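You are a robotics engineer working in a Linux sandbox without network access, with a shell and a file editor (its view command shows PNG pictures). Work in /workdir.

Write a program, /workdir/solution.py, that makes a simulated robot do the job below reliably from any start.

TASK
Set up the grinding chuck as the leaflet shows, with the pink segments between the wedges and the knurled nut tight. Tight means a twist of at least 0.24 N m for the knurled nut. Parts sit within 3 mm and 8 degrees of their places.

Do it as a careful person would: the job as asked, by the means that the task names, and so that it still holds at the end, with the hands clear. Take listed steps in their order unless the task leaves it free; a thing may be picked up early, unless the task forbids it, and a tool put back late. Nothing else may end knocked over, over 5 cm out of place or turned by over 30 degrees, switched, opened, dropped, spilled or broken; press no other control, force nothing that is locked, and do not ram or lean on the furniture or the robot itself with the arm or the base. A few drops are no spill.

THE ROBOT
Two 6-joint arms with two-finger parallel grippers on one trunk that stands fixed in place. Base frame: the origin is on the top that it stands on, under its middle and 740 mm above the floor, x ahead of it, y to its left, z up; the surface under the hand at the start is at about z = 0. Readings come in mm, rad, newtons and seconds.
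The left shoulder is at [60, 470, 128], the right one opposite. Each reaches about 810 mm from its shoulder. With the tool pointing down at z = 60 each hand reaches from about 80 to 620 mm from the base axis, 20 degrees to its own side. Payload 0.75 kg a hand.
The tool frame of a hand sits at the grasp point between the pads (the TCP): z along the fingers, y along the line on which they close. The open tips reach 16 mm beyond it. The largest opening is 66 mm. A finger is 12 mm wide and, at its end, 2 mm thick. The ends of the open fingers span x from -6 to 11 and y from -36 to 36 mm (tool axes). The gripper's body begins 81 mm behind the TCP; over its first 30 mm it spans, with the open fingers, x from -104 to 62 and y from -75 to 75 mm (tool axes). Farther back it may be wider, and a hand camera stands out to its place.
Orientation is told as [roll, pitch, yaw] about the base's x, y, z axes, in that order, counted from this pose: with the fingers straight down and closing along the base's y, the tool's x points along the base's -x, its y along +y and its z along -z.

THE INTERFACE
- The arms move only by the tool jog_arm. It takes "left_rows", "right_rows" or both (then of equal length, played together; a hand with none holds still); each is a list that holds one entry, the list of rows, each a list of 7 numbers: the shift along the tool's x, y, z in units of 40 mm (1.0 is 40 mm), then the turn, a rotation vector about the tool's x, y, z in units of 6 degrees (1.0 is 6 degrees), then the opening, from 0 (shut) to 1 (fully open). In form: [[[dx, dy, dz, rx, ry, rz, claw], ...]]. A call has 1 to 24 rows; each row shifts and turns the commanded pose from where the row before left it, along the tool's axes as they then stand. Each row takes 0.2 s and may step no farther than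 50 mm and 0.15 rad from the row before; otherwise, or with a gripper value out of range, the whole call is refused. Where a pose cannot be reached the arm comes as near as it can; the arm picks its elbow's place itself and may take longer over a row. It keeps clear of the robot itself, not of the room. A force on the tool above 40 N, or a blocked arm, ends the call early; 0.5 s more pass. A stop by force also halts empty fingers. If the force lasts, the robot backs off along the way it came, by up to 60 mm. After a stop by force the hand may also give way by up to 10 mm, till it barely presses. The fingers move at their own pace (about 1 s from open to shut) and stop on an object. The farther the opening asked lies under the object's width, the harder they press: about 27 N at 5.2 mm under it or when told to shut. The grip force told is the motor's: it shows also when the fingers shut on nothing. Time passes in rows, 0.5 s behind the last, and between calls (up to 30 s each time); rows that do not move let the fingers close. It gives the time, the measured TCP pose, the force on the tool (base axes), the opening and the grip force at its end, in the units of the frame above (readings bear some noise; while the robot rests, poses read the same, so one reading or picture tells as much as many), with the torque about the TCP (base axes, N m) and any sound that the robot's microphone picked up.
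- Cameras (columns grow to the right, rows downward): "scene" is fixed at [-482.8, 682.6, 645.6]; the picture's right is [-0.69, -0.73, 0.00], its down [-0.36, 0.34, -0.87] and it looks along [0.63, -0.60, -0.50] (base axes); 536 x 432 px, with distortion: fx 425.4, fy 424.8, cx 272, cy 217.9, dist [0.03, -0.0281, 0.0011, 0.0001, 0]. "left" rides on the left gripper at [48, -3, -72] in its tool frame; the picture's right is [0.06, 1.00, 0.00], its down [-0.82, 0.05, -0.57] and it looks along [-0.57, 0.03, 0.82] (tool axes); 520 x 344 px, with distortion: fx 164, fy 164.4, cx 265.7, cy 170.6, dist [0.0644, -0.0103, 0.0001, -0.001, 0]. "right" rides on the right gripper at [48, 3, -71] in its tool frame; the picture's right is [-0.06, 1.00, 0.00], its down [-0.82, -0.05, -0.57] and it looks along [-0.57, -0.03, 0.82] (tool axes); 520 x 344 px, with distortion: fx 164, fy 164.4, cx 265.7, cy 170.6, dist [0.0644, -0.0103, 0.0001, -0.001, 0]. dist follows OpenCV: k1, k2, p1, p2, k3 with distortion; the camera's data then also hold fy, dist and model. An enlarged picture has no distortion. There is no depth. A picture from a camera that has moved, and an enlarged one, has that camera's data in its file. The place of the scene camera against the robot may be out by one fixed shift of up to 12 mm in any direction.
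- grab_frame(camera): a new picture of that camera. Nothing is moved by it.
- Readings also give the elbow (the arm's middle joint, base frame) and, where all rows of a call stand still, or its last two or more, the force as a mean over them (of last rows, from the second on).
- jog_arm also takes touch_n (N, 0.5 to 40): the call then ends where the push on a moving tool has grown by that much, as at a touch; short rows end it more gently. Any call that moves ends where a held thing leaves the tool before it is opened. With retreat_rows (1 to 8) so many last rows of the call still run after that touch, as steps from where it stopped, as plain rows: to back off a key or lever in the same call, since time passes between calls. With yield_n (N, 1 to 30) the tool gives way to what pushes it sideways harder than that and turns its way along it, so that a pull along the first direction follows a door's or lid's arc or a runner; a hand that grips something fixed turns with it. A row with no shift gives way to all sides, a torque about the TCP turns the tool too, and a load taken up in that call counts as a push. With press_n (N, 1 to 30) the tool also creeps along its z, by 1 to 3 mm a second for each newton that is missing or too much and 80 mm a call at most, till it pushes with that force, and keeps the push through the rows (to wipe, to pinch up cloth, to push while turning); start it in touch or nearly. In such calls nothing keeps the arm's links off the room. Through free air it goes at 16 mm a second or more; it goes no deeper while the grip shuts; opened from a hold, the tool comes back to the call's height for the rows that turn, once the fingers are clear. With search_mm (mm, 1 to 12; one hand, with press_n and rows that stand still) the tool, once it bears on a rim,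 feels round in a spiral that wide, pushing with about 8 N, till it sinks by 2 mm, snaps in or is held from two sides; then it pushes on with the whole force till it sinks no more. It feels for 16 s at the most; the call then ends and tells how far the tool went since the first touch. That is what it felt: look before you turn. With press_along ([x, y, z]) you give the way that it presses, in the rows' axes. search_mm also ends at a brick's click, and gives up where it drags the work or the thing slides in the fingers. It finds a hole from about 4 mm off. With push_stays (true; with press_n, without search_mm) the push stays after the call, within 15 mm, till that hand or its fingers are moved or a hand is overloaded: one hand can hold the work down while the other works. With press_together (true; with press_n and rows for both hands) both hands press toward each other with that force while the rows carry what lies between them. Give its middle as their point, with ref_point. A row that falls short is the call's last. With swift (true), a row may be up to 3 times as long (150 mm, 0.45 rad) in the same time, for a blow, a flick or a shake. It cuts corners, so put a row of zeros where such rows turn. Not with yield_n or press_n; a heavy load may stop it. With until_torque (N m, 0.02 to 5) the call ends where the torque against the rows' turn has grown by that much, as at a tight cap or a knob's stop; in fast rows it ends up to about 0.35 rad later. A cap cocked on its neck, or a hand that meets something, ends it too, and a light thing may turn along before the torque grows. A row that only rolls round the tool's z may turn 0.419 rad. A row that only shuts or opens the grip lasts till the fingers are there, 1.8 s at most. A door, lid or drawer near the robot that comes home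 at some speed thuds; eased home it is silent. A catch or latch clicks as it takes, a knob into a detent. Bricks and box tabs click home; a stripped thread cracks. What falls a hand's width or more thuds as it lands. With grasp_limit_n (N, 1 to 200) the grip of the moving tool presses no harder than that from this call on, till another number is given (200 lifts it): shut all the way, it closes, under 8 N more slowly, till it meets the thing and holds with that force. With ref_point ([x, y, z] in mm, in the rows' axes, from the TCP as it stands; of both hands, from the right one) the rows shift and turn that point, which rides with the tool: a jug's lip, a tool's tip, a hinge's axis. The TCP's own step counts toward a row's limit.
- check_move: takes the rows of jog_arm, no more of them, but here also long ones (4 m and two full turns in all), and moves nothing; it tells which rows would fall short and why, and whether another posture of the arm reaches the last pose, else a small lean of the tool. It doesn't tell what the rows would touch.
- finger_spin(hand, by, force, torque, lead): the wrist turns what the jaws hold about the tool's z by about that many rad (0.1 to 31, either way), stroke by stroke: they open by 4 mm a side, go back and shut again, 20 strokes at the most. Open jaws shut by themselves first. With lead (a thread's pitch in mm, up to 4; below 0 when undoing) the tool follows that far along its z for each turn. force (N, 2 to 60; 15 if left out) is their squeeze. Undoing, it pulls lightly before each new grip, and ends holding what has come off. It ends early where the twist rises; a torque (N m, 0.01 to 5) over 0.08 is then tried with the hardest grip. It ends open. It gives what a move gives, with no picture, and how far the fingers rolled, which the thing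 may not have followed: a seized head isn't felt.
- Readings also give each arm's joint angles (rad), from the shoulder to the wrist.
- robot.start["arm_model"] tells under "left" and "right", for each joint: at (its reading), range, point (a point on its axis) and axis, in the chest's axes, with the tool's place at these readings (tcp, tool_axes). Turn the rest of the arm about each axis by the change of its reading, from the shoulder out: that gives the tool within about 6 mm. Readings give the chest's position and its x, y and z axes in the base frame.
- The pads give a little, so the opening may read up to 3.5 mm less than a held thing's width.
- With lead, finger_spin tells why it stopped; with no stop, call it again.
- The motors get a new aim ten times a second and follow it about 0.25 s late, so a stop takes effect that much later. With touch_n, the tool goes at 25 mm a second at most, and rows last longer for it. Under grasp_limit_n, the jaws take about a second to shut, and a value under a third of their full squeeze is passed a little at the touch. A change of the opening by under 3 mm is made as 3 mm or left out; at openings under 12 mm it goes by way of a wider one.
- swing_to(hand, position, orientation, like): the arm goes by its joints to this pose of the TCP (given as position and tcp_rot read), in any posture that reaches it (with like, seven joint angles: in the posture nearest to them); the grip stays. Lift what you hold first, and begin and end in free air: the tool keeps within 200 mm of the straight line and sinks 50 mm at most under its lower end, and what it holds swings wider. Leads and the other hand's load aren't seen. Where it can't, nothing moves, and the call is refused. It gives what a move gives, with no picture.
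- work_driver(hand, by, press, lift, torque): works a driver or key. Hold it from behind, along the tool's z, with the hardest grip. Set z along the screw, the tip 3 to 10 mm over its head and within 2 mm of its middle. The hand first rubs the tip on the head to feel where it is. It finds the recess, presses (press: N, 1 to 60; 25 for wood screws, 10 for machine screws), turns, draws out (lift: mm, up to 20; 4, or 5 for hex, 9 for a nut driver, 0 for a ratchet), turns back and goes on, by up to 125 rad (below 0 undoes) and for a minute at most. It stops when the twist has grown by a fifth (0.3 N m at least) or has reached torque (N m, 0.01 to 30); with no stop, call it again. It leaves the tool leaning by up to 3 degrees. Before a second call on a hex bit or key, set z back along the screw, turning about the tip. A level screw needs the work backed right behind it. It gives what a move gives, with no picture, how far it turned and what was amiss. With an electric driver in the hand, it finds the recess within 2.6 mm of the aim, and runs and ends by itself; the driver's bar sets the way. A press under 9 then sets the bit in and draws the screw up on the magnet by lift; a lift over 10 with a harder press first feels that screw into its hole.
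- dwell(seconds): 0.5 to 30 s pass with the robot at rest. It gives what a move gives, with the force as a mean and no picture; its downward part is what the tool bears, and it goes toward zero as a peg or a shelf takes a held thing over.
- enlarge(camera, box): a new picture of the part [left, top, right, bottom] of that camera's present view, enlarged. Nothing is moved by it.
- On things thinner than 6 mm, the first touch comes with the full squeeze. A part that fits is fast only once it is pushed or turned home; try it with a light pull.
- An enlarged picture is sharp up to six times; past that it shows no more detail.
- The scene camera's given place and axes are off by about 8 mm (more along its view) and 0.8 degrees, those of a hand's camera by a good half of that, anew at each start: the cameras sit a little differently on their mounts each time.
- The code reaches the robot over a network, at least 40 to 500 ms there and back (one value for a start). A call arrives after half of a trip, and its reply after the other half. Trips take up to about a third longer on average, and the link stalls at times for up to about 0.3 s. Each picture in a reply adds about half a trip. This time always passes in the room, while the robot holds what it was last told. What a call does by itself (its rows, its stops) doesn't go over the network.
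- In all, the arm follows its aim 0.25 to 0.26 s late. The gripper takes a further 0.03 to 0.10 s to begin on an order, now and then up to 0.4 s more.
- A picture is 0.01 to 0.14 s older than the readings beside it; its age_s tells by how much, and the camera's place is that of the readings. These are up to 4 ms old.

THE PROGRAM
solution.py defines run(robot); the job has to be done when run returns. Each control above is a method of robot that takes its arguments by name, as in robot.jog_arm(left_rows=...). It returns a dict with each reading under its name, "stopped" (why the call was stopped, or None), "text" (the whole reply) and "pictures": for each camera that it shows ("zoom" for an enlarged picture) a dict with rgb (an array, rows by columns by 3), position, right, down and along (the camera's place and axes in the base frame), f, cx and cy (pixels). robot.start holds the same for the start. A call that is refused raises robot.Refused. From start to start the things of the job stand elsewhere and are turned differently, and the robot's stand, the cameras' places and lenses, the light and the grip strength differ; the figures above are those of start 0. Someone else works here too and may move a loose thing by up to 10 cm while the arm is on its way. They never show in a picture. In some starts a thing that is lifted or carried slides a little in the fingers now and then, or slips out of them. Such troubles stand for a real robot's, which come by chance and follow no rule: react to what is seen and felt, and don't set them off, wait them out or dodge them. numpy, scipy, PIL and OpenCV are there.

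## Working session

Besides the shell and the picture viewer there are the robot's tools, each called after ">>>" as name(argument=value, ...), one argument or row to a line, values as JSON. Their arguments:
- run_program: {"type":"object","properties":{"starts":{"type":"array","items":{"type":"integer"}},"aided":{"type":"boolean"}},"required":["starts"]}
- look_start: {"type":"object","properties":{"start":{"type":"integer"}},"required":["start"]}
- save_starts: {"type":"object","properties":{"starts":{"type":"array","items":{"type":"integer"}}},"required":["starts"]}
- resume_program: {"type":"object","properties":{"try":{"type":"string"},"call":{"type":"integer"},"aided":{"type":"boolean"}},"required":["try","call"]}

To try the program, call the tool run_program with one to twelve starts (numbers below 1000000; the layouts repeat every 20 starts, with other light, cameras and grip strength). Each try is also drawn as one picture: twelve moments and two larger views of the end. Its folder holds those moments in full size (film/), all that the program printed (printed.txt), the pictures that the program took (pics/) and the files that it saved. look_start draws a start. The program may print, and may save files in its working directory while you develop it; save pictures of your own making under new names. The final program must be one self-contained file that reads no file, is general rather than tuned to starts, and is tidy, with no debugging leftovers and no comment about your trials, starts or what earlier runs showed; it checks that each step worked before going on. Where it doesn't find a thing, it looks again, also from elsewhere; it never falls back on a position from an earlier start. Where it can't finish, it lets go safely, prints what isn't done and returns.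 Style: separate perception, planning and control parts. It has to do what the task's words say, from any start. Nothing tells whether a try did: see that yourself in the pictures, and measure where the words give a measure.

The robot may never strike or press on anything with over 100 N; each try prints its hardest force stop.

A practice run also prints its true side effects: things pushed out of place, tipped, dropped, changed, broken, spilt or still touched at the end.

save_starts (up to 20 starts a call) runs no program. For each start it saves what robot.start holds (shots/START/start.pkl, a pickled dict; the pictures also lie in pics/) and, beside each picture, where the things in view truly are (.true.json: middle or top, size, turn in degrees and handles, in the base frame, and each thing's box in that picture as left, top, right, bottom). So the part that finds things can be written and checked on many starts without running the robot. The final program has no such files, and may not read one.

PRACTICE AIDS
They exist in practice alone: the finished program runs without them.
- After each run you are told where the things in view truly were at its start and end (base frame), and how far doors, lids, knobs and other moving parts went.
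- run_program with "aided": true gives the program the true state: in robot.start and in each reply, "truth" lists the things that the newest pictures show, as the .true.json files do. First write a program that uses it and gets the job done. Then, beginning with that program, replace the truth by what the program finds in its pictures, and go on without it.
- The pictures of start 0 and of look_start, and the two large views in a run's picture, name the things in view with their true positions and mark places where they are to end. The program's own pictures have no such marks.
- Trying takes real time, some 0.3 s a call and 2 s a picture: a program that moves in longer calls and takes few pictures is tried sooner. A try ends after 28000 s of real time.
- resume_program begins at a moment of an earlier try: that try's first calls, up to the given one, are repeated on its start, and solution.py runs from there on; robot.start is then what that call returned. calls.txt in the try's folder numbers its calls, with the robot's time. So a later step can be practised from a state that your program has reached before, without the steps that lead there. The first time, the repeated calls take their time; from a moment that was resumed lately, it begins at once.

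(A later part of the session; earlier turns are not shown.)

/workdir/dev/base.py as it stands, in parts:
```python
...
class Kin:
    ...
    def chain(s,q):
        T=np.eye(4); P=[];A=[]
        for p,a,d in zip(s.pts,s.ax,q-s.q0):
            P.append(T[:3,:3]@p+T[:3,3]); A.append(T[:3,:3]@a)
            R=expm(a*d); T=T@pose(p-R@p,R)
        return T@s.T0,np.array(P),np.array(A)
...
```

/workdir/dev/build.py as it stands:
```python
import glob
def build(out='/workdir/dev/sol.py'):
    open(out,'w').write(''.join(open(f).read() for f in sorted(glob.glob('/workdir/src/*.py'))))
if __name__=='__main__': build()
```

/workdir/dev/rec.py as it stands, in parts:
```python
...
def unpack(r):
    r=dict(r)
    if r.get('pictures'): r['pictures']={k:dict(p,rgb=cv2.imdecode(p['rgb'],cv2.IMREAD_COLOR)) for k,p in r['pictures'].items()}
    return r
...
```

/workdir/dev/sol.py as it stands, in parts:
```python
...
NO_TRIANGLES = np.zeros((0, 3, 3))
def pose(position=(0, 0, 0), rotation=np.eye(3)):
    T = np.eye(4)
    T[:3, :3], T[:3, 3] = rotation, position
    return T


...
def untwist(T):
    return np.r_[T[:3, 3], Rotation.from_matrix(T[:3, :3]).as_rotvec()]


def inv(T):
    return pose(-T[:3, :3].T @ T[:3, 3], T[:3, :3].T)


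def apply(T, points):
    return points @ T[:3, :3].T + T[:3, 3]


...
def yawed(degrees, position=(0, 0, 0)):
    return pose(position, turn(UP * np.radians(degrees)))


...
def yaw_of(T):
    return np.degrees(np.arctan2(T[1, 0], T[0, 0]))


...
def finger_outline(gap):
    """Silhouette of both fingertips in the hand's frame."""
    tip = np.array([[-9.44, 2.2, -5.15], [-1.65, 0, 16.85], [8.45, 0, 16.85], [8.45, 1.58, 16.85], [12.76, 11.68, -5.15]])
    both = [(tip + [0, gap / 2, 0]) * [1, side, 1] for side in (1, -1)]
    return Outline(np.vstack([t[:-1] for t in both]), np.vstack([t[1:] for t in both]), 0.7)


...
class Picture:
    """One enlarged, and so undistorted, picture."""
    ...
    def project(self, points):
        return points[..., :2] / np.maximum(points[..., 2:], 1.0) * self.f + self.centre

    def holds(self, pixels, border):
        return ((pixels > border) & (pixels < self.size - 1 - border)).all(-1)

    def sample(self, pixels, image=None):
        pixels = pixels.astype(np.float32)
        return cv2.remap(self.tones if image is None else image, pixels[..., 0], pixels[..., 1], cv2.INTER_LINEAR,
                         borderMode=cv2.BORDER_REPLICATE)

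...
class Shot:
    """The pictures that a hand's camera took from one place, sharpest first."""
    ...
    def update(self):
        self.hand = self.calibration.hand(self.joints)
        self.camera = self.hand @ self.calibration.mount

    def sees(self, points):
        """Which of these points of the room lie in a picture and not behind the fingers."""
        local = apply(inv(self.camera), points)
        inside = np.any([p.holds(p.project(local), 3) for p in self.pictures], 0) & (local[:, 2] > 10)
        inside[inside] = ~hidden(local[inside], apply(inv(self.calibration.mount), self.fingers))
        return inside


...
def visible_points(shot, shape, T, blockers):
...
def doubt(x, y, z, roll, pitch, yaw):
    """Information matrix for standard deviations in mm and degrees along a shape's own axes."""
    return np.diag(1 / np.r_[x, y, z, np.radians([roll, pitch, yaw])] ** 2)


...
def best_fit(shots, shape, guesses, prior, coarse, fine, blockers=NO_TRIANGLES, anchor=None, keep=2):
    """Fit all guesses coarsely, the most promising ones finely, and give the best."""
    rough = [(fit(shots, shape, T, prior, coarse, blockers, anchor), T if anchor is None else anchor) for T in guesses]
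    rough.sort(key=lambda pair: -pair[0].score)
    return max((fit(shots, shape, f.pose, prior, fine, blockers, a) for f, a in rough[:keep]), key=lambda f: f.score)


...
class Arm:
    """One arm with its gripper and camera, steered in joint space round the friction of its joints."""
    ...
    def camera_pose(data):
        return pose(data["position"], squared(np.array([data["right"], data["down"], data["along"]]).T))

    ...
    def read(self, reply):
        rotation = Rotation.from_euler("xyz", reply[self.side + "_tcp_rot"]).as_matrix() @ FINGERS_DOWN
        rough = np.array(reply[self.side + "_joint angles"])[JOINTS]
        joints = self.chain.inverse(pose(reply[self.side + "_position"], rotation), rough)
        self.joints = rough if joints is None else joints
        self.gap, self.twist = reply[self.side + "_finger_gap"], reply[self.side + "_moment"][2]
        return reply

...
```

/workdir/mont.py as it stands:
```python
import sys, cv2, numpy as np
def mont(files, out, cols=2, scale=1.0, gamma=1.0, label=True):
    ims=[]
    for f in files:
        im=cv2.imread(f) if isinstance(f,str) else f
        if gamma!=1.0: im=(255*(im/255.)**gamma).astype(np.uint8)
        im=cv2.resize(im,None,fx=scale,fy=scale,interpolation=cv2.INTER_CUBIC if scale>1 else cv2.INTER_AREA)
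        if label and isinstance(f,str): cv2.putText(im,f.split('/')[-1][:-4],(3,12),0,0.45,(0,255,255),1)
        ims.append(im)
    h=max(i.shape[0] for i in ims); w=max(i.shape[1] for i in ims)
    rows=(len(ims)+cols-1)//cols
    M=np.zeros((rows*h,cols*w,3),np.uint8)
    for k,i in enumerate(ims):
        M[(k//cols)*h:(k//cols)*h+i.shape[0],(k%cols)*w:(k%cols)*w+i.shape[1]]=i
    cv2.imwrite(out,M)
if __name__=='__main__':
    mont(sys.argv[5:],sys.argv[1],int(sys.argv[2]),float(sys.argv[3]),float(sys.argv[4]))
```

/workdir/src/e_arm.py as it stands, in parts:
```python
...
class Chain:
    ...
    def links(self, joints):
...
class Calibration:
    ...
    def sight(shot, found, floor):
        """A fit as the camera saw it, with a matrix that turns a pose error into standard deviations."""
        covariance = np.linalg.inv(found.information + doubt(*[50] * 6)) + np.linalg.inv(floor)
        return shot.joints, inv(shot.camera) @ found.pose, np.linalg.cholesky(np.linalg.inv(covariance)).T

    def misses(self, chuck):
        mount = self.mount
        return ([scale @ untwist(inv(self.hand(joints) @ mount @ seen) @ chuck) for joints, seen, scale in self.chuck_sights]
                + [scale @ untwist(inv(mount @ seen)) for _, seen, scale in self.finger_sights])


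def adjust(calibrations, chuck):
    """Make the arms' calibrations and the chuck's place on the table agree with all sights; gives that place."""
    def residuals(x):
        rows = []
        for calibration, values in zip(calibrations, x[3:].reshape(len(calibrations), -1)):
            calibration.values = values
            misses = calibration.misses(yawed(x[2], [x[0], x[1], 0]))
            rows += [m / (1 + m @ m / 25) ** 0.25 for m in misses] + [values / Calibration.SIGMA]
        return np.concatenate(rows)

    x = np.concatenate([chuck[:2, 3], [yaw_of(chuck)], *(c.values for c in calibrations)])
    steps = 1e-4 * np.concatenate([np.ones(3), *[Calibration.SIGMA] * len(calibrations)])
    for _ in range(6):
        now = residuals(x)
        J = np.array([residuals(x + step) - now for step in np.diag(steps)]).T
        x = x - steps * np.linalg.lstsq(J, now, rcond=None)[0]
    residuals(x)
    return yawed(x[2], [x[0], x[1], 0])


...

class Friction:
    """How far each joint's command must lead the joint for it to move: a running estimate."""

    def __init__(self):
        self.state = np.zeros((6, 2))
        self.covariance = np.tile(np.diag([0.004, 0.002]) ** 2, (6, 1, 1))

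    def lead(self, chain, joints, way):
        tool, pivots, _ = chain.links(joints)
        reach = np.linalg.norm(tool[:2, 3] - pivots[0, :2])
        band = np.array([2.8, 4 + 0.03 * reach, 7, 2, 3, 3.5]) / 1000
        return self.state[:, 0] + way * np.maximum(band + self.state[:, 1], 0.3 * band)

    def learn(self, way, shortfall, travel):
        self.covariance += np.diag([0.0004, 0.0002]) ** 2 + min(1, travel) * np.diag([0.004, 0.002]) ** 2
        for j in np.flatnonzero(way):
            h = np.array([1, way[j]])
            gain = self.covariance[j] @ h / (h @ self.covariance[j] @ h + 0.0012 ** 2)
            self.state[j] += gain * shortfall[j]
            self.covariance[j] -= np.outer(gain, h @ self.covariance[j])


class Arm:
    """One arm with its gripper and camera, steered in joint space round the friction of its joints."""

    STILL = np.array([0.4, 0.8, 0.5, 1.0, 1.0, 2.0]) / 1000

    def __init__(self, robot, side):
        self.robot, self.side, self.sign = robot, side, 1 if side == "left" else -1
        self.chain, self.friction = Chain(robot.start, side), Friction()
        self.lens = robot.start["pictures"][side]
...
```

```bash
cd /workdir && cat > dev/load.py <<'E'
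import sys; sys.path[:0]=['/workdir/dev','/workdir']
import pickle,numpy as np,cv2,glob,time
import build; build.build()
from sol import *
import sol, rec, lay
from mont import mont
np.set_printoptions(precision=2,suppress=True,linewidth=220)
RUNS=sorted(glob.glob('/workdir/runs/009*')+glob.glob('/workdir/runs/010*'))
def num(run): return int(run.split('start')[-1])
def shots_of(run):
    """all shots of a run, as (side, shot, call index)"""
    log,notes=pickle.load(open(run+'/log.pkl','rb'))
    class R: start=rec.unpack(log[0][2])
    arms={s:Arm(R,s) for s in('right','left')}; out=[]; pics=[]
    for i,(name,k,r) in enumerate(log[1:]+[('end',{},'')],1):
        if pics and not(name=='enlarge' and k['camera']==side):
            a=arms[side]; s=Shot(pics,a.joints,a.gap,a.calibration); s.call=i-1; s.side=side; s.read=a.camera_pose(raw); out.append(s); pics=[]
        if isinstance(r,str): continue
        if 'right_position' in r:
            for a in arms.values(): a.read(r)
        if name=='enlarge' and k['camera']!='scene': side=k['camera']; raw=rec.unpack(r)['pictures']['zoom']; pics.append(Picture(raw))
    return arms,out
def x1(run):
    arms,S=shots_of(run); D={}
    for side in arms:
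        s=[x for x in S if x.side==side]
        D[side]=dict(survey=[s[0],s[3],s[6]],fingers=[s[1],s[2],s[4],s[5]],chuck=s[7:15])
    return arms,D
def show(pic,gamma=.75): return (255*(pic.rgb[...,::-1]/255.)**gamma).astype(np.uint8).copy()
def draw(img,shot,pic,shape,T,blockers=NO_TRIANGLES,color=(0,255,0),scale=1):
    k=visible_points(shot,shape,T,blockers)
    for u in (pic.project(apply(inv(shot.camera)@T,shape.points[k]))+.5)*scale-.5:
        if np.abs(u).max()<5000: cv2.circle(img,tuple(np.round(u*16).astype(int).tolist()),6,color,-1,cv2.LINE_AA,4)
    return img
E
cat > dev/u1.py <<'E'
from load import *
ims=[]
for run in RUNS[:12:4]:
    arms,D=x1(run)
    for side in D:
        for s in D[side]['survey']: ims+=[show(p,.9) for p in sorted(s.pictures,key=lambda p:-p.centre[0])]
mont(ims,'v/a.png',6,.62)
E
python3 dev/u1.py
```

```text
(no output)
```

View /workdir/v/a.png

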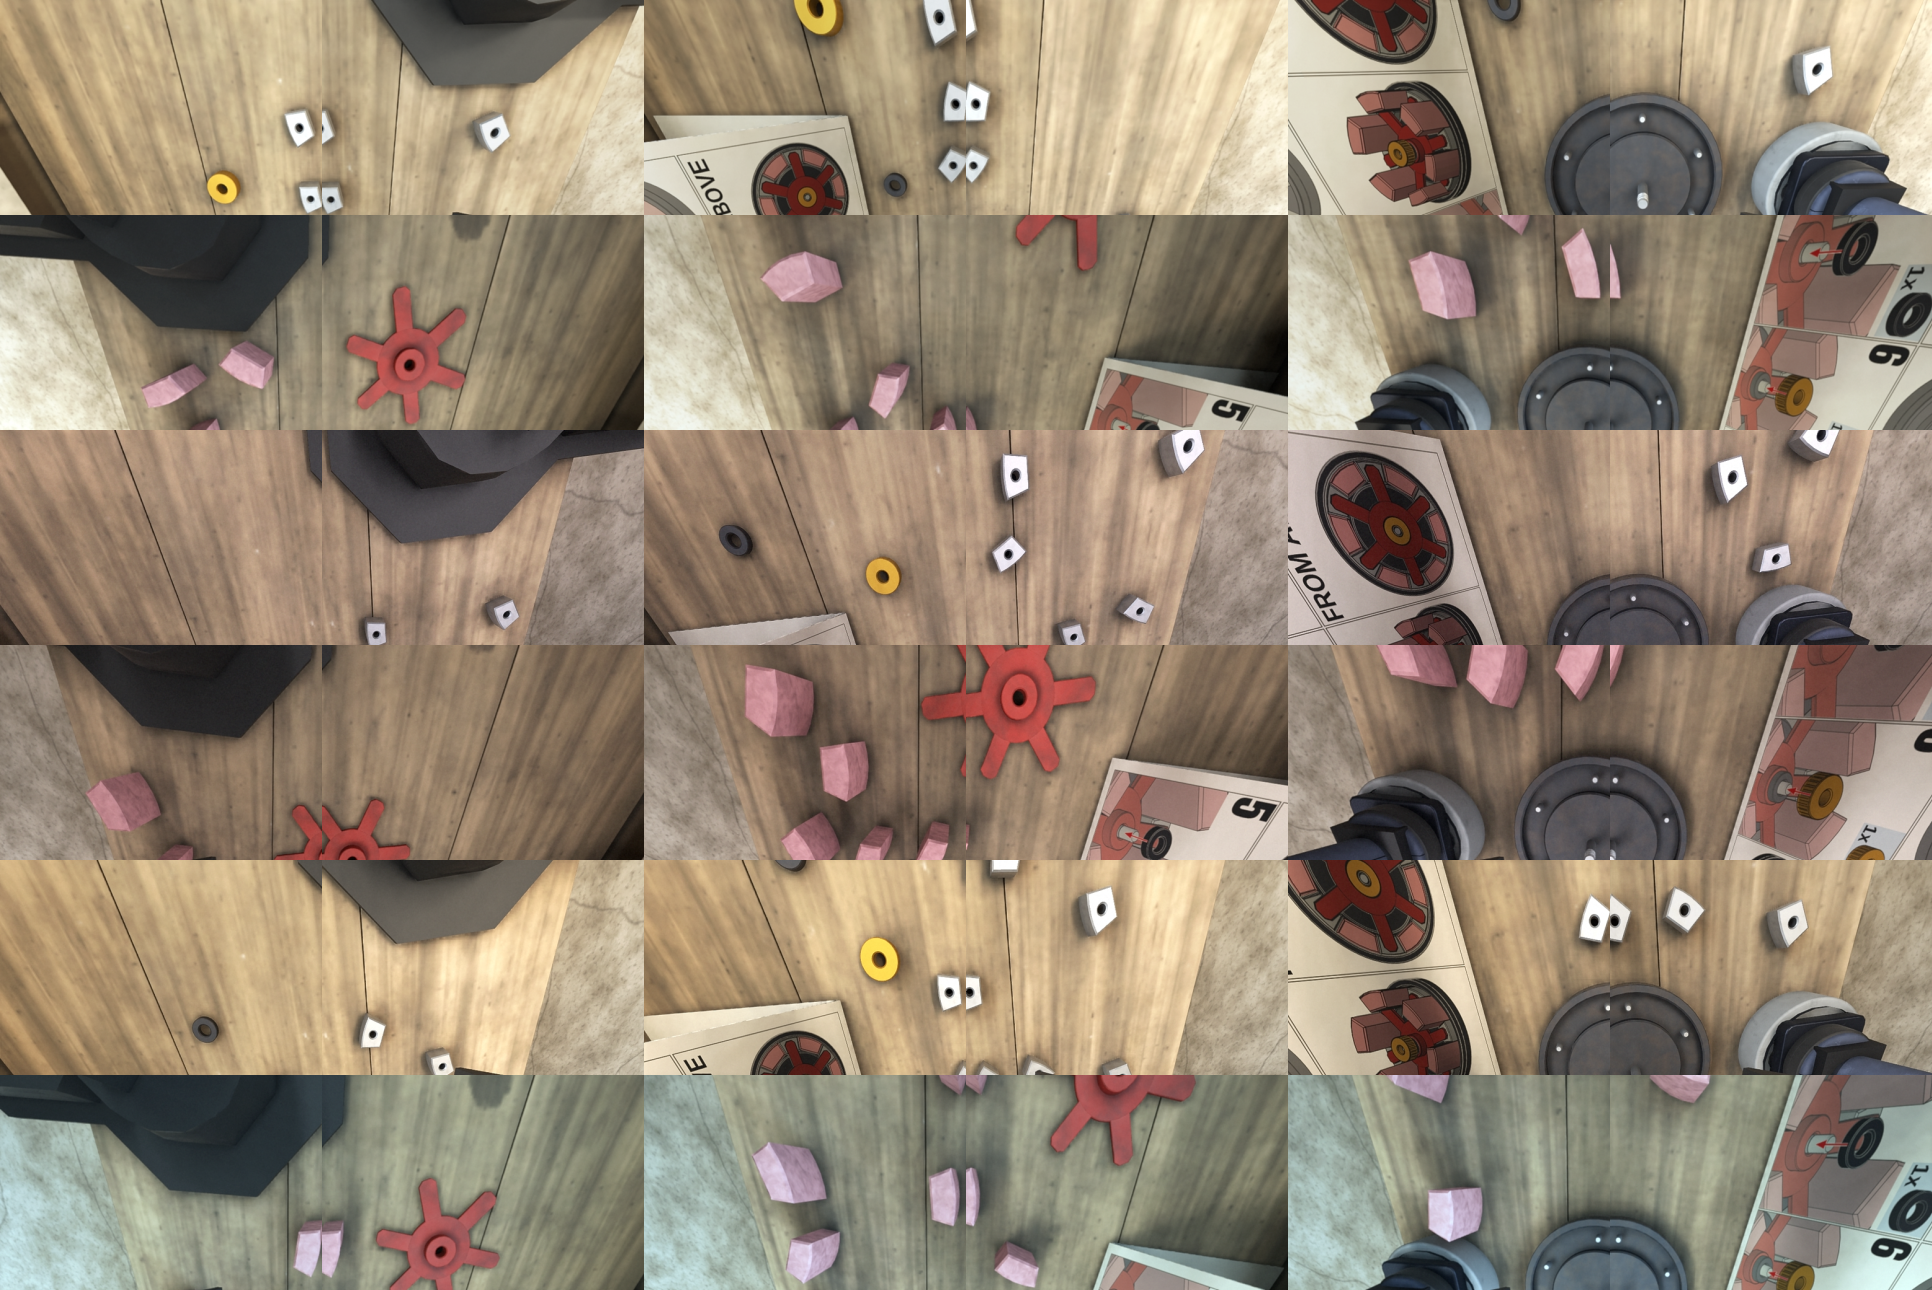

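```bash
cd /workdir && cat > dev/u2.py <<'E'
from load import *
ims=[]; res=[]
for run in RUNS:
    arms,D=x1(run)
    for side in D:
        a=arms[side]; t=time.time(); F=[]
        for s in D[side]['fingers']:
            G=[s.camera@pose([0,0,z])@inv(a.calibration.mount) for z in(0,-9,9)]
            f=best_fit([s],finger_outline(s.gap),G,doubt(6,6,6,.7,.7,.9),(40,25,15,8),(5,3,2,1),anchor=s.hand); F.append(f)
        X=np.array([untwist(inv(s.hand)@f.pose) for s,f in zip(D[side]['fingers'],F)]); X[:,3:]*=57.3
        print(num(run),side[0],np.array([f.score for f in F]),np.median(X,0),'dev',np.abs(X-np.median(X,0)).max(0),round(time.time()-t,1))
        i=np.argmin([f.score for f in F]); s=D[side]['fingers'][i]
        ims.append(draw(show(s.pictures[0],.6),s,s.pictures[0],finger_outline(s.gap),F[i].pose))
mont(ims[:12],'v/a.png',4,.9)
E
python3 dev/u2.py
```

```text
1 r [0.92 0.93 0.6  0.81] [ 4.74  2.6  -4.57 -0.4   0.29  0.15] dev [2.77 1.15 7.98 0.32 0.34 1.14] 0.3
1 l [0.92 0.9  0.85 0.91] [-6.39  0.11  9.    0.34  0.2   0.5 ] dev [0.12 0.05 0.41 0.08 0.05 0.12] 0.3
3 r [0.93 0.93 0.87 0.78] [ 6.28  1.3  -6.68 -0.45 -0.09  0.24] dev [0.02 0.03 0.1  0.1  0.08 0.11] 0.3
3 l [0.94 0.91 0.87 0.93] [-1.47 -0.09  3.72 -0.26  0.24  0.29] dev [0.03 0.09 0.14 0.11 0.08 0.11] 0.3
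22 r [0.7  0.91 0.81 0.89] [-0.17 -0.78  2.12  0.03  0.08 -0.41] dev [2.12 1.59 6.05 0.26 0.35 0.67] 0.3
22 l [0.92 0.89 0.83 0.88] [-4.42 -3.82  4.7   0.13  0.71 -0.12] dev [0.09 0.02 0.27 0.09 0.23 0.16] 0.3
25 r [0.86 0.91 0.84 0.93] [-8.11  0.29  4.76  0.38  0.11 -0.73] dev [0.17 0.04 0.44 0.09 0.07 0.22] 0.3
25 l [0.93 0.93 0.89 0.94] [-2.94 -2.54  2.44  0.07  0.07  0.55] dev [0.14 0.04 0.39 0.06 0.1  0.09] 0.3
26 r [0.95 0.93 0.84 0.89] [-4.55 -1.14 -3.47 -0.42  0.13 -0.42] dev [0.17 0.04 0.4  0.08 0.06 0.07] 0.2
26 l [0.93 0.87 0.88 0.93] [ 3.03 -1.05 -0.27  0.3  -0.48  0.27] dev [0.19 0.03 0.6  0.1  0.04 0.13] 0.3
27 r [0.56 0.92 0.86 0.59] [ 5.96 -4.83  2.81 -0.28  0.19  0.3 ] dev [2.78 1.81 8.4  0.98 0.42 1.15] 0.3
27 l [0.94 0.93 0.9  0.95] [-1.21 -3.87  1.84  0.38  0.03  0.36] dev [0.13 0.01 0.32 0.05 0.02 0.08] 0.3
29 r [0.94 0.92 0.85 0.86] [ 7.47  0.06 -7.93 -0.11 -0.16  0.07] dev [0.07 0.13 0.28 0.25 0.25 0.2 ] 0.3
29 l [0.94 0.93 0.88 0.92] [ 1.81  0.54 -5.35 -0.03 -0.06  0.27] dev [0.12 0.06 0.32 0.05 0.03 0.11] 0.3
30 r [0.91 0.92 0.86 0.59] [ 1.68  1.18 -6.68  0.13  0.11 -0.37] dev [2.44 2.29 7.36 0.87 0.67 0.84] 0.3
30 l [0.94 0.9  0.89 0.93] [ 0.59  2.67  4.55  0.28 -0.47  0.52] dev [0.09 0.03 0.26 0.11 0.03 0.12] 0.3
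34 r [0.94 0.92 0.58 0.67] [ 7.38 -0.19 -8.49 -0.21 -0.15 -0.32] dev [1.69 1.43 4.76 0.8  0.22 1.08] 0.3
34 l [0.91 0.93 0.9  0.91] [ 1.54  0.77  0.41  0.2  -0.01  0.34] dev [0.13 0.04 0.37 0.08 0.03 0.1 ] 0.3
35 r [0.93 0.92 0.8  0.61] [ 2.49 -1.28 -8.15  0.12  0.48 -0.36] dev [3.08 2.98 9.52 0.86 0.87 1.33] 0.3
35 l [0.95 0.89 0.9  0.68] [ 4.64 -0.86 -3.87  0.15  0.05  0.26] dev [1.71 1.73 5.54 0.89 0.49 0.41] 0.3
37 r [0.94 0.9  0.84 0.68] [-0.13 -2.23 -6.94 -0.32  0.02 -0.23] dev [1.49 1.43 4.29 0.04 0.1  0.88] 0.3
37 l [0.95 0.92 0.88 0.94] [-2.81  2.49 -0.12 -0.11  0.09  0.5 ] dev [0.14 0.07 0.34 0.1  0.04 0.12] 0.3
38 r [0.94 0.94 0.89 0.9 ] [ 1.33  5.06 -1.27 -0.38  0.18 -0.18] dev [0.1  0.04 0.29 0.15 0.05 0.16] 0.3
38 l [0.94 0.92 0.9  0.95] [-3.47 -1.94  1.    0.03 -0.07  0.15] dev [0.11 0.05 0.28 0.11 0.1  0.13] 0.3
```

View /workdir/v/a.png

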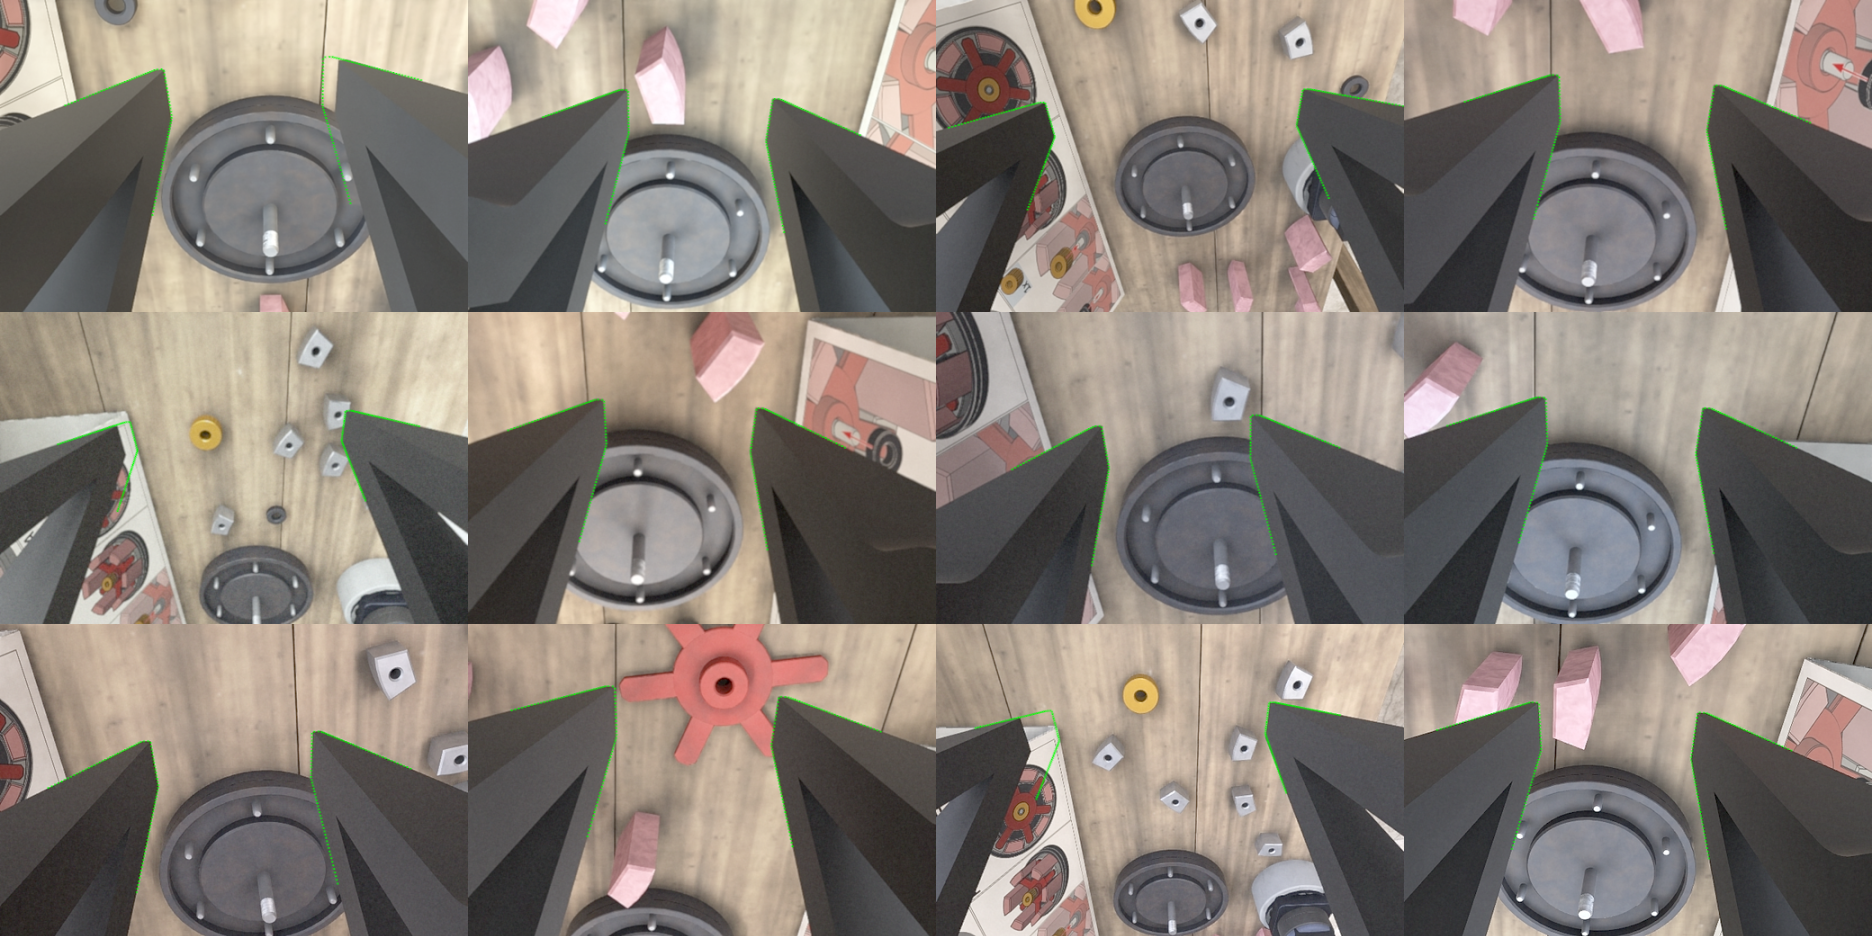

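```bash
cd /workdir && cat > src/d_find.py <<'E'


# ---------------------------------------------------------------------- perception: finding things

def fit_fingers(shot):
    """Where the fingertips are seen to be; the camera may sit a centimetre off its stated place."""
    guesses = [shot.camera @ pose([x, 0, z]) @ inv(shot.calibration.mount) for x in (0, -3, 3) for z in (0, -8, 8)]
    return best_fit([shot], finger_outline(shot.gap), guesses, doubt(6, 6, 6, 0.7, 0.7, 0.9), (30, 15, 8), (5, 3, 2, 1),
                    anchor=shot.hand)


def top_view(shots, height, origin, size, step):
    """Brightness of the plane at this height as seen from above, against each picture's median, and where it is known."""
    cells = np.stack(np.meshgrid(*(np.arange(n) * step + o for n, o in zip(size, origin)), [height]), -1)[:, :, 0]
    total, count = np.zeros(size[::-1]), np.zeros(size[::-1])
    for shot in shots:
        local = apply(inv(shot.camera), cells)
        for picture in shot.pictures:
            pixels = picture.project(local)
            inside = picture.holds(pixels, 0) & (local[..., 2] > 10)
            total += inside * (picture.sample(pixels)[..., 0] - np.percentile(picture.tones[..., 0], 70))
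            count += inside
    return total / np.maximum(count, 1), count > 0


def dark_discs(shots, height, radius, how_many):
    """The places that look most like a dark disc of this radius on a lighter ground."""
    origin, step = np.array([-100, -400]), 3
    brightness, known = top_view(shots, height, origin, (200, 267), step)
    distance = np.hypot(*np.mgrid[-35:36, -35:36]) * step / radius
    shares, means = [], []
    for kernel in (distance < 0.92, (distance > 1.1) & (distance < 1.3)):
        kernel = kernel / kernel.sum()
        shares.append(cv2.filter2D(known.astype(float), -1, kernel, borderType=cv2.BORDER_CONSTANT))
        means.append(cv2.filter2D(known * (brightness < -0.4) * 1.0, -1, kernel, borderType=cv2.BORDER_CONSTANT) / (shares[-1] + 1e-3))
    merit = (means[0] - means[1]) * np.minimum(1, 2.5 * np.minimum(*shares))
    places = []
    for _ in range(how_many):
        row, column = np.unravel_index(merit.argmax(), merit.shape)
        places.append(np.r_[origin + step * np.array([column, row]), 0])
        cv2.circle(merit, (int(column), int(row)), 15, -1, -1)
    return places


def fit_chuck(shot, guess, rough):
    """The chuck from one uncalibrated shot; rough says that its place is doubtful and its turn unknown."""
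    loose = doubt(15, 15, 10, 2, 2, 3)
    if rough:
        shifts = [(0, 0, 0), (15, 0, 0), (-15, 0, 0), (0, 15, 0), (0, -15, 0)]
        guess = best_fit([shot], CHUCK, [guess @ pose(s) for s in shifts], loose, (40, 25), (15, 8, 4), keep=2).pose
        guess = max((fit([shot], CHUCK, guess @ yawed(a), loose, (4,)) for a in range(-30, 30, 4)), key=lambda f: f.score).pose
        return fit([shot], CHUCK, guess, loose, (4, 2, 1.5))
    found = fit([shot], CHUCK, guess, loose, (20, 12, 6, 3, 2, 1.5))
    return found if found.score > 0.6 else max(found, fit_chuck(shot, guess, True), key=lambda f: f.score)
E
cat > dev/u3.py <<'E'
from load import *
ims=[]
for run in RUNS:
    arms,D=x1(run); C=None
    for side in D:
        a=arms[side]; c=a.calibration; t=time.time()
        for s in D[side]['fingers']:
            f=fit_fingers(s)
            if f.score>.8: c.finger_sights.append(c.sight(s,f,doubt(.3,.3,.5,.2,.2,.2)))
        adjust([c],np.eye(4)) if C is None else adjust([arms['right'].calibration,c],C)
        for s in D[side]['survey']: s.update()
        P=dark_discs(D[side]['survey'],23,78,3)
        sc=[]; G=pose(P[0]) if C is None else C
        for i,s in enumerate(D[side]['chuck']):
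            s.update(); f=fit_chuck(s,G,i==0); sc.append(f.score); e=untwist(inv(G)@f.pose)
            if f.score>.55:
                c.chuck_sights.append(c.sight(s,f,doubt(.25,.25,.25,.07,.07,.1)))
                G=C=adjust([x.calibration for x in arms.values() if x.calibration.chuck_sights],f.pose if C is None else C)
            else: ims.append(draw(show(s.pictures[0]),s,s.pictures[0],CHUCK,f.pose))
        print(num(run),side[0],[p[:2].tolist() for p in P],np.array(sc),len(c.finger_sights),np.array([np.linalg.norm(m) for m in c.misses(C)]).round(1),round(time.time()-t,1))
    print('    C',C[:2,3],round(yaw_of(C),2),*[a.calibration.values[:9]*np.r_[1,1,1,[1e3]*6] for a in arms.values()])
    pickle.dump((C,{s:(a.calibration.values,a.calibration.chuck_sights,a.calibration.finger_sights) for s,a in arms.items()}),open(f'dev/cal_{num(run)}.pkl','wb'))
if ims: mont(ims[:12],'v/a.png',4,.9)
E
python3 dev/u3.py
```

```text
1 r [[164, -25], [-22, 35], [488, -301]] [0.72 0.76 0.73 0.75 0.76 0.69 0.72 0.74] 3 [1.3 1.4 1.2 0.7 1.8 1.3 1.6 1.5 0.9 1.4 1. ] 2.4
1 l [[65, 398], [161, 17], [473, 260]] [0.7  0.71 0.68 0.69 0.72 0.71 0.69 0.68] 4 [1.9 0.6 1.5 1.6 1.7 2.7 1.  1.7 0.8 0.9 1.2 0.8] 6.9
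    C [168.31   1.84] 1.02 [ -0.3    0.5   -0.01  20.98   7.83  -2.64 -21.21 -46.35 -26.53] [  0.33  -0.48  -1.56  -7.84  -5.34  -1.28 -10.74  12.5   -2.33]
3 r [[-16, 20], [176, -22], [353, -10]] [0.16 0.   0.17 0.25 0.   0.58 0.   0.22] 3 [0.1 0.5 0.2 0.3] 1.2
3 l [[473, 254], [-34, -43], [158, 17]] [0.14 0.27 0.   0.22 0.1  0.   0.   0.13] 4 [0.4 0.4 0.4 0.3] 1.4
    C [-35.26 -13.84] -17.61 [ 0.    0.   -0.22  0.   10.61  6.49  4.19 -0.22  0.39] [0. 0. 0. 0. 0. 0. 0. 0. 0.]
22 r [[152, -10], [446, -331], [-31, 41]] [0.63 0.64 0.64 0.68 0.67 0.63 0.62 0.66] 4 [2.7 0.9 1.9 1.2 1.6 3.4 1.2 1.4 0.8 0.9 1.5 0.9] 2.5
22 l [[-40, 2], [143, 32], [50, 398]] [0.6  0.64 0.61 0.63 0.67 0.63 0.61 0.62] 4 [1.  2.1 3.3 1.4 1.1 1.7 1.9 1.6 1.  1.3 1.2 1.1] 6.0
    C [170.68  -0.25] -0.4 [  0.27   1.49   2.28  -2.89   0.45   8.39 -18.77 -20.1  -29.68] [ -0.24  -1.46   2.4   20.1   16.23  -4.64 -67.34 -31.57   6.95]
25 r [[155, -16], [-37, 38], [467, -352]] [0.68 0.72 0.7  0.73 0.72 0.67 0.67 0.7 ] 4 [1.2 1.5 1.1 1.2 1.1 1.2 1.  0.8 0.9 1.3 1.4 0.9] 2.4
25 l [[-34, 5], [-40, -43], [473, 149]] [0.74 0.74 0.7  0.73 0.77 0.73 0.72 0.73] 4 [1.2 1.2 1.3 0.9 1.  0.8 0.6 0.8 1.1 1.3 1.3 0.9] 5.4
    C [166.72   0.36] 0.19 [  0.02   1.75  -0.73   9.39   5.91  -7.56 -25.37  -5.68  16.49] [ -0.01  -1.74  -0.65  10.29   2.55  -1.08 -40.95  -3.25  50.17]
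26 r [[170, 2], [353, -76], [89, -400]] [0.73 0.78 0.73 0.78 0.78 0.74 0.73 0.77] 4 [1.7 2.1 4.  0.9 2.  1.5 2.  1.8 1.  1.5 1.6 1. ] 2.4
26 l [[-28, -34], [-10, 8], [473, 266]] [0.73 0.76 0.72 0.68 0.76 0.74 0.72 0.72] 4 [ 1.6  1.2  4.3 34.9  1.   1.3  2.2  1.   1.5  1.7  1.7  1.6] 7.3
    C [163.72   0.19] -1.31 [  0.44  -1.49   0.89 -24.14  -6.22  -0.33  42.22  35.9   40.9 ] [ -0.41   1.53   1.2   15.2   11.88   4.28 -12.76 -29.64  29.3 ]
27 r [[176, -10], [-19, 38], [329, -157]] [0.71 0.75 0.73 0.78 0.77 0.72 0.74 0.78] 2 [1.  0.8 1.7 1.5 1.2 2.4 1.  1.8 1.5 1. ] 2.6
27 l [[164, 11], [476, 176], [-34, -43]] [0.75 0.77 0.73 0.75 0.8  0.75 0.75 0.74] 4 [1.5 1.  1.3 1.6 0.9 1.5 1.1 1.2 0.9 1.5 1.5 1. ] 6.2
    C [160.24   0.39] 0.16 [  0.    -1.54  -0.34  -3.11   3.27  -4.87  21.97  19.95 -38.75] [ 0.02  1.56 -0.39 -4.41 -1.65  6.78 14.63 19.48 56.86]
29 r [[44, -400], [140, 5], [488, -64]] [0. 0. 0. 0. 0. 0. 0. 0.] 4 [14.4 13.3 13.2 14.3] 0.7
29 l [[44, 398], [455, 251], [146, 14]] [0. 0. 0. 0. 0. 0. 0. 0.] 4 [0.6 0.5 0.7 0.6] 0.7Traceback (most recent call last):
  File "/workdir/dev/u3.py", line 21, in <module>
    print('    C',C[:2,3],round(yaw_of(C),2),*[a.calibration.values[:9]*np.r_[1,1,1,[1e3]*6] for a in arms.values()])
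                  ~^^^^^^
TypeError: 'NoneType' object is not subscriptable
```

```bash
cd /workdir && python3 - <<'E'
import re
p='src/d_find.py'; s=open(p).read()
i=s.index('def dark_discs'); 
s=s[:i]+'''def dark_discs(shots, height, radius, taken, how_many):
    """The places that look most like a dark disc on a lighter ground, outside the taken circles."""
    origin, step = np.array([-100, -400]), 3
    brightness, known = top_view(shots, height, origin, (200, 267), step)
    distance = np.hypot(*np.mgrid[-35:36, -35:36]) * step / radius
    shares, means = [], []
    for kernel in (distance < 0.92, (distance > 1.1) & (distance < 1.3)):
        share, dark = (cv2.filter2D(image * 1.0, -1, kernel / kernel.sum(), borderType=cv2.BORDER_CONSTANT)
                       for image in (known, known & (brightness < -0.4)))
        shares.append(share)
        means.append(dark / (share + 1e-3))
    merit = (means[0] - means[1]) * np.minimum(1, 2.5 * np.minimum(*shares))
    places = []
    for _ in range(how_many):
        for centre, reach in [*taken, *((place, 45) for place in places)]:
            cv2.circle(merit, [int(v) for v in (centre - origin) / step], int(reach / step), -1, -1)
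        places.append(origin + step * np.array(np.unravel_index(merit.argmax(), merit.shape)[::-1]))
    return places


def fit_chuck(shot, guess, doubtful):
    """The chuck from an uncalibrated shot; doubtful says that the guess is far off and its turn unknown."""
    loose = doubt(15, 15, 10, 2, 2, 3)
    found = Fit(guess) if doubtful else fit([shot], CHUCK, guess, loose, (20, 12, 6, 3, 2, 1.5))
    if found.score < 0.6:
        shifted = [guess @ pose(s) for s in ((0, 0, 0), (15, 0, 0), (-15, 0, 0), (0, 15, 0), (0, -15, 0))]
        T = best_fit([shot], CHUCK, shifted, loose, (40, 25), (15, 8, 4)).pose
        turned = best_fit([shot], CHUCK, [T @ yawed(a) for a in range(-30, 30, 4)], loose, (4,), (4, 2, 1.5), keep=1)
        found = max(found, turned, key=lambda f: f.score)
    sixths = round(yaw_of(inv(guess) @ found.pose) / 60)
    return fit([shot], CHUCK, found.pose @ yawed(-60 * sixths), loose, (1.5,)) if sixths else found


def find_chuck(shots, taken):
    """Look for the chuck in survey shots."""
    best = Fit(np.eye(4))
    for place in dark_discs(shots, 23, 78, taken, 4):
        guess = pose([*place, 0])
        shot = max(shots, key=lambda s: s.sees(apply(guess, CHUCK.points[::10])).sum())
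        found = fit_chuck(shot, guess, True)
        if found.support > 150 and found.score > best.score:
            best = found
        if best.score > 0.6:
            break
    return best
'''
open(p,'w').write(s)
p='src/e_arm.py'; s=open(p).read()
s=s.replace("    for _ in range(6):\n        now","    for _ in range(3):\n        now")
i=s.index('class Friction'); j=s.index('class Arm')
s=s[:i]+'''class Friction:
    """How far each joint's command must lead the joint for it to move: sag and friction, estimated as it goes."""

    SCATTER = np.array([1.5, 3, 4, 2.2, 3.5, 3]) / 1000

    def __init__(self):
        self.state = np.zeros((6, 2))
        self.covariance = np.tile(np.diag([0.002, 0.0012]) ** 2, (6, 1, 1))

    def lead(self, chain, joints, way):
        pivots = chain.links(joints)[1]
        reach = np.linalg.norm(pivots[4, :2] - pivots[0, :2])
        sag = np.array([0, 4.3 - 0.06 * reach, -6, 0, -0.5, 0]) / 1000
        band = np.array([2.2, 5.5 + 0.0276 * reach, 7, 1.4, 3, 3.2]) / 1000
        return sag + self.state[:, 0] + way * np.maximum(band + self.state[:, 1], 0.3 * band)

    def learn(self, way, shortfall, travel):
        self.covariance += np.diag([0.0005, 0.0003]) ** 2 + min(1, travel) * np.diag([0.002, 0.0007]) ** 2
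        for j in np.flatnonzero(way):
            h = np.array([1, way[j]])
            gain = self.covariance[j] @ h / (h @ self.covariance[j] @ h + self.SCATTER[j] ** 2)
            self.state[j] += gain * shortfall[j]
            self.covariance[j] -= np.outer(gain, h @ self.covariance[j])


'''+s[j:]
open(p,'w').write(s)
p='dev/u3.py'; s=open(p).read()
s=s.replace("P=dark_discs(D[side]['survey'],23,78,3)","P=find_chuck(D[side]['survey'],[(np.zeros(2),110),(np.array([60,470]),170),(np.array([60,-470]),170)])").replace("G=pose(P[0]) if C is None else C","G=yawed(yaw_of(P.pose),[*P.pose[:2,3],0]) if C is None else C").replace("[p[:2].tolist() for p in P]","P.pose[:3,3].round(),round(P.score,2),round(P.support)")
open(p,'w').write(s)
E
python3 dev/u3.py
```

```text
1 r [168. -15.  -2.] 0.62 841 [0.71 0.76 0.73 0.75 0.76 0.69 0.72 0.74] 3 [1.3 1.4 1.2 0.7 1.8 1.3 1.6 1.4 0.9 1.4 1. ] 3.3
1 l [161.  -1.   4.] 0.54 680 [0.7  0.71 0.68 0.69 0.73 0.71 0.69 0.68] 4 [30.3 30.1 30.8 30.5 29.1 33.3 31.7 31.2  0.7  0.7  1.   0.7] 9.6
    C [173.7    0.68] 0.38 [ -0.13   0.45   0.     9.94   7.84  -2.63 -21.2  -46.37 -26.5 ] [ 0.15 -0.44 -0.78 -5.79 -9.49  1.15 -7.76 11.27 -5.19]
3 r [180.  -8.  -9.] 0.6 814 [0.7  0.75 0.73 0.75 0.75 0.72 0.73 0.75] 3 [1.3 1.3 2.5 1.  2.2 2.2 1.3 1.7 0.8 1.  1.1] 2.9
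3 l [158.  -3.   2.] 0.51 688 [0.7  0.71 0.68 0.7  0.74 0.71 0.71 0.7 ] 4 [1.1 0.9 1.8 0.9 0.5 1.1 1.4 1.1 1.  1.2 1.3 1.2] 5.8
    C [165.74   2.23] -0.05 [  0.18  -1.1    1.43  -9.38  -4.82   2.06  49.91 -25.8   41.7 ] [ -0.16   1.13   1.46   4.71   1.85   6.36 -22.38  -7.82  26.94]
22 r [162.  -3.   0.] 0.48 719 [0.63 0.64 0.64 0.68 0.67 0.63 0.62 0.66] 4 [2.7 0.9 1.9 1.2 1.6 3.4 1.2 1.3 0.8 0.9 1.5 0.9] 4.9
22 l [151.  10.   6.] 0.5 759 [0.6  0.64 0.61 0.63 0.67 0.63 0.61 0.62] 4 [2.5 3.3 3.3 2.2 2.7 2.2 2.5 2.4 0.9 1.2 1.1 1.1] 6.8
    C [170.21  -0.36] -0.34 [  0.28   1.28   2.27  -1.85   0.4    8.44 -18.77 -20.1  -29.73] [ -0.26  -1.26   2.43  21.31  16.1   -4.89 -67.26 -30.65   9.75]
25 r [159. -10.   5.] 0.52 680 [0.68 0.72 0.7  0.73 0.72 0.67 0.67 0.7 ] 4 [1.2 1.5 1.1 1.2 1.1 1.2 1.  0.8 0.9 1.3 1.4 0.9] 4.9
25 l [152.   1.   3.] 0.58 707 [0.74 0.74 0.7  0.73 0.77 0.73 0.72 0.73] 4 [1.2 1.2 1.2 0.9 1.  0.8 0.6 0.8 1.1 1.3 1.3 0.9] 5.4
    C [166.72   0.35] 0.18 [  0.02   1.75  -0.71   9.39   5.92  -7.54 -25.38  -5.71  16.52] [ -0.01  -1.74  -0.64  10.31   2.54  -1.05 -40.98  -3.29  50.19]
26 r [170.  13.  -4.] 0.64 587 [0.73 0.78 0.73 0.78 0.78 0.74 0.73 0.77] 4 [1.7 2.1 4.  0.9 2.  1.5 2.  1.8 1.  1.5 1.6 1. ] 2.7
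26 l [163.   7.   5.] 0.6 725 [0.73 0.76 0.72 0.68 0.76 0.74 0.72 0.72] 4 [ 1.6  1.2  4.3 34.9  1.   1.3  2.2  1.   1.5  1.7  1.7  1.6] 6.1
    C [163.75   0.19] -1.31 [  0.44  -1.49   0.89 -24.21  -6.22  -0.33  42.22  35.91  40.81] [ -0.41   1.52   1.22  15.13  11.91   4.3  -12.75 -29.68  29.29]
27 r [169.  13.  -0.] 0.6 657 [0.71 0.75 0.73 0.78 0.77 0.72 0.74 0.78] 2 [1.  0.9 1.7 1.5 1.3 2.4 1.  1.8 1.5 1. ] 3.2
27 l [165. -10.   2.] 0.63 648 [0.75 0.77 0.73 0.75 0.8  0.75 0.75 0.74] 4 [18.3 18.4 19.8 19.6 18.6 18.1 16.6 16.8  0.8  1.2  1.3  0.8] 4.5
    C [157.21   1.15] 0.53 [ -0.    -1.46  -0.36   3.31   3.25  -4.87  21.99  19.97 -38.81] [ 0.01  1.47 -0.11  0.31 -1.89  5.81 10.4  13.98 51.43]
29 r [145.  22.   5.] 0.59 610 [0.72 0.77 0.75 0.8  0.77 0.72 0.71 0.75] 4 [1.9 1.8 3.3 1.5 2.6 2.7 2.9 2.1 1.1 1.4 1.6 1.4] 3.6
29 l [149. -10.   0.] 0.62 627 [0.74 0.75 0.73 0.75 0.74 0.75 0.75 0.74] 4 [ 2.2  1.8  2.3  1.  36.3  2.3  2.8  1.8  0.9  1.2  1.5  1.1] 6.9
    C [163.16  -0.17] 0.37 [ -0.02   3.45  -0.55  24.08  14.53  -0.49 -91.17  21.8  -59.37] [  0.06  -3.41  -0.59  18.46  -1.49  -2.6  -61.31  14.71 -29.55]
30 r [161. -48.   1.] 0.69 1046 [0.76 0.77 0.7  0.77 0.78 0.75 0.74 0.77] 3 [1.5 2.  0.9 0.4 1.6 1.2 2.3 1.3 1.3 1.6 1.7] 2.4
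30 l [166. -58.   1.] 0.68 296 [0.69 0.69 0.67 0.71 0.72 0.68 0.73 0.73] 4 [1.7 0.7 1.4 1.7 1.7 1.3 0.8 0.5 0.8 0.9 1.2 0.8] 4.2
    C [163.55 -50.11] 0.51 [ -0.12  -0.17   0.71   5.19   3.22   6.76 -11.86  -4.64  93.91] [ 0.14  0.19  0.87 -7.11 -1.77  4.51 10.81 12.12  7.66]
34 r [174.  15.  -6.] 0.64 674 [0.75 0.79 0.75 0.81 0.79 0.76 0.77 0.8 ] 2 [1.5 1.5 1.3 1.  0.7 2.3 0.9 1.4 0.8 1.7] 2.5
34 l [165. -23.  -1.] 0.59 610 [0.71 0.72 0.69 0.72 0.7  0.72 0.72 0.7 ] 4 [  1.4   2.2   1.5   2.7 106.6   1.4   4.2   1.2   0.6   1.4   1.6   0.7] 7.2
    C [156.73   0.94] 0.56 [ 0.   -2.19  2.05 -9.42  4.1   3.98 50.61 17.99 52.73] [ 0.02  2.22  1.68 -8.49 -4.24  5.66 13.95 44.99 -2.24]
35 r [157.  -2.  -2.] 0.56 735 [0.69 0.73 0.7  0.73 0.73 0.69 0.7  0.7 ] 4 [1.3 1.  0.9 1.1 0.7 1.3 1.4 1.  1.  1.3 1.4 1. ] 3.9
35 l [154.  -6.   2.] 0.62 694 [0.76 0.79 0.73 0.76 0.8  0.76 0.78 0.74] 3 [27.5 26.1 27.8 25.4 28.9 29.  26.2 24.8  1.1  1.   1. ] 6.6
    C [170.49  -0.6 ] -0.38 [  0.14   0.9    1.37   2.09   5.1    2.59 -27.39 -16.91  32.4 ] [ -0.13  -0.89   0.02  13.2    4.3   -0.45 -44.68  -6.91 -34.51]
37 r [164.   2.   1.] 0.56 657 [0.7  0.76 0.71 0.76 0.75 0.69 0.71 0.74] 4 [1.  1.  1.5 0.7 0.6 1.1 1.5 1.  0.7 1.  1.2 0.9] 4.3
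37 l [174. -11.   6.] 0.54 602 [0.73 0.77 0.72 0.74 0.78 0.74 0.72 0.73] 4 [0.9 1.  2.3 0.7 1.3 0.8 1.5 0.8 0.8 1.1 1.3 0.9] 5.5
    C [163.02  -0.31] 0.19 [-0.11 -0.6   0.29  3.75  4.78  1.85 -4.08  1.56  2.04] [  0.12   0.61   0.14  -6.66   2.65   3.14  14.19  14.96 -68.47]
38 r [154.  17.   1.] 0.51 624 [0.69 0.72 0.7  0.74 0.72 0.69 0.67 0.73] 4 [1.3 0.6 2.9 1.4 0.6 1.3 1.  0.6 0.7 0.8 1.1 0.7] 3.8
38 l [154.   5.   5.] 0.54 679 [0.73 0.75 0.69 0.72 0.76 0.72 0.71 0.71] 4 [0.8 0.7 1.2 1.  1.2 1.4 1.3 0.4 0.9 1.2 1.3 1.1] 5.5
    C [162.76  -0.04] -0.93 [  0.39   1.18   2.53  -5.    -1.86   4.81 -22.05  30.11  44.81] [ -0.37  -1.17  -0.46  30.5    6.83   0.58 -56.43 -22.83 -30.84]
```

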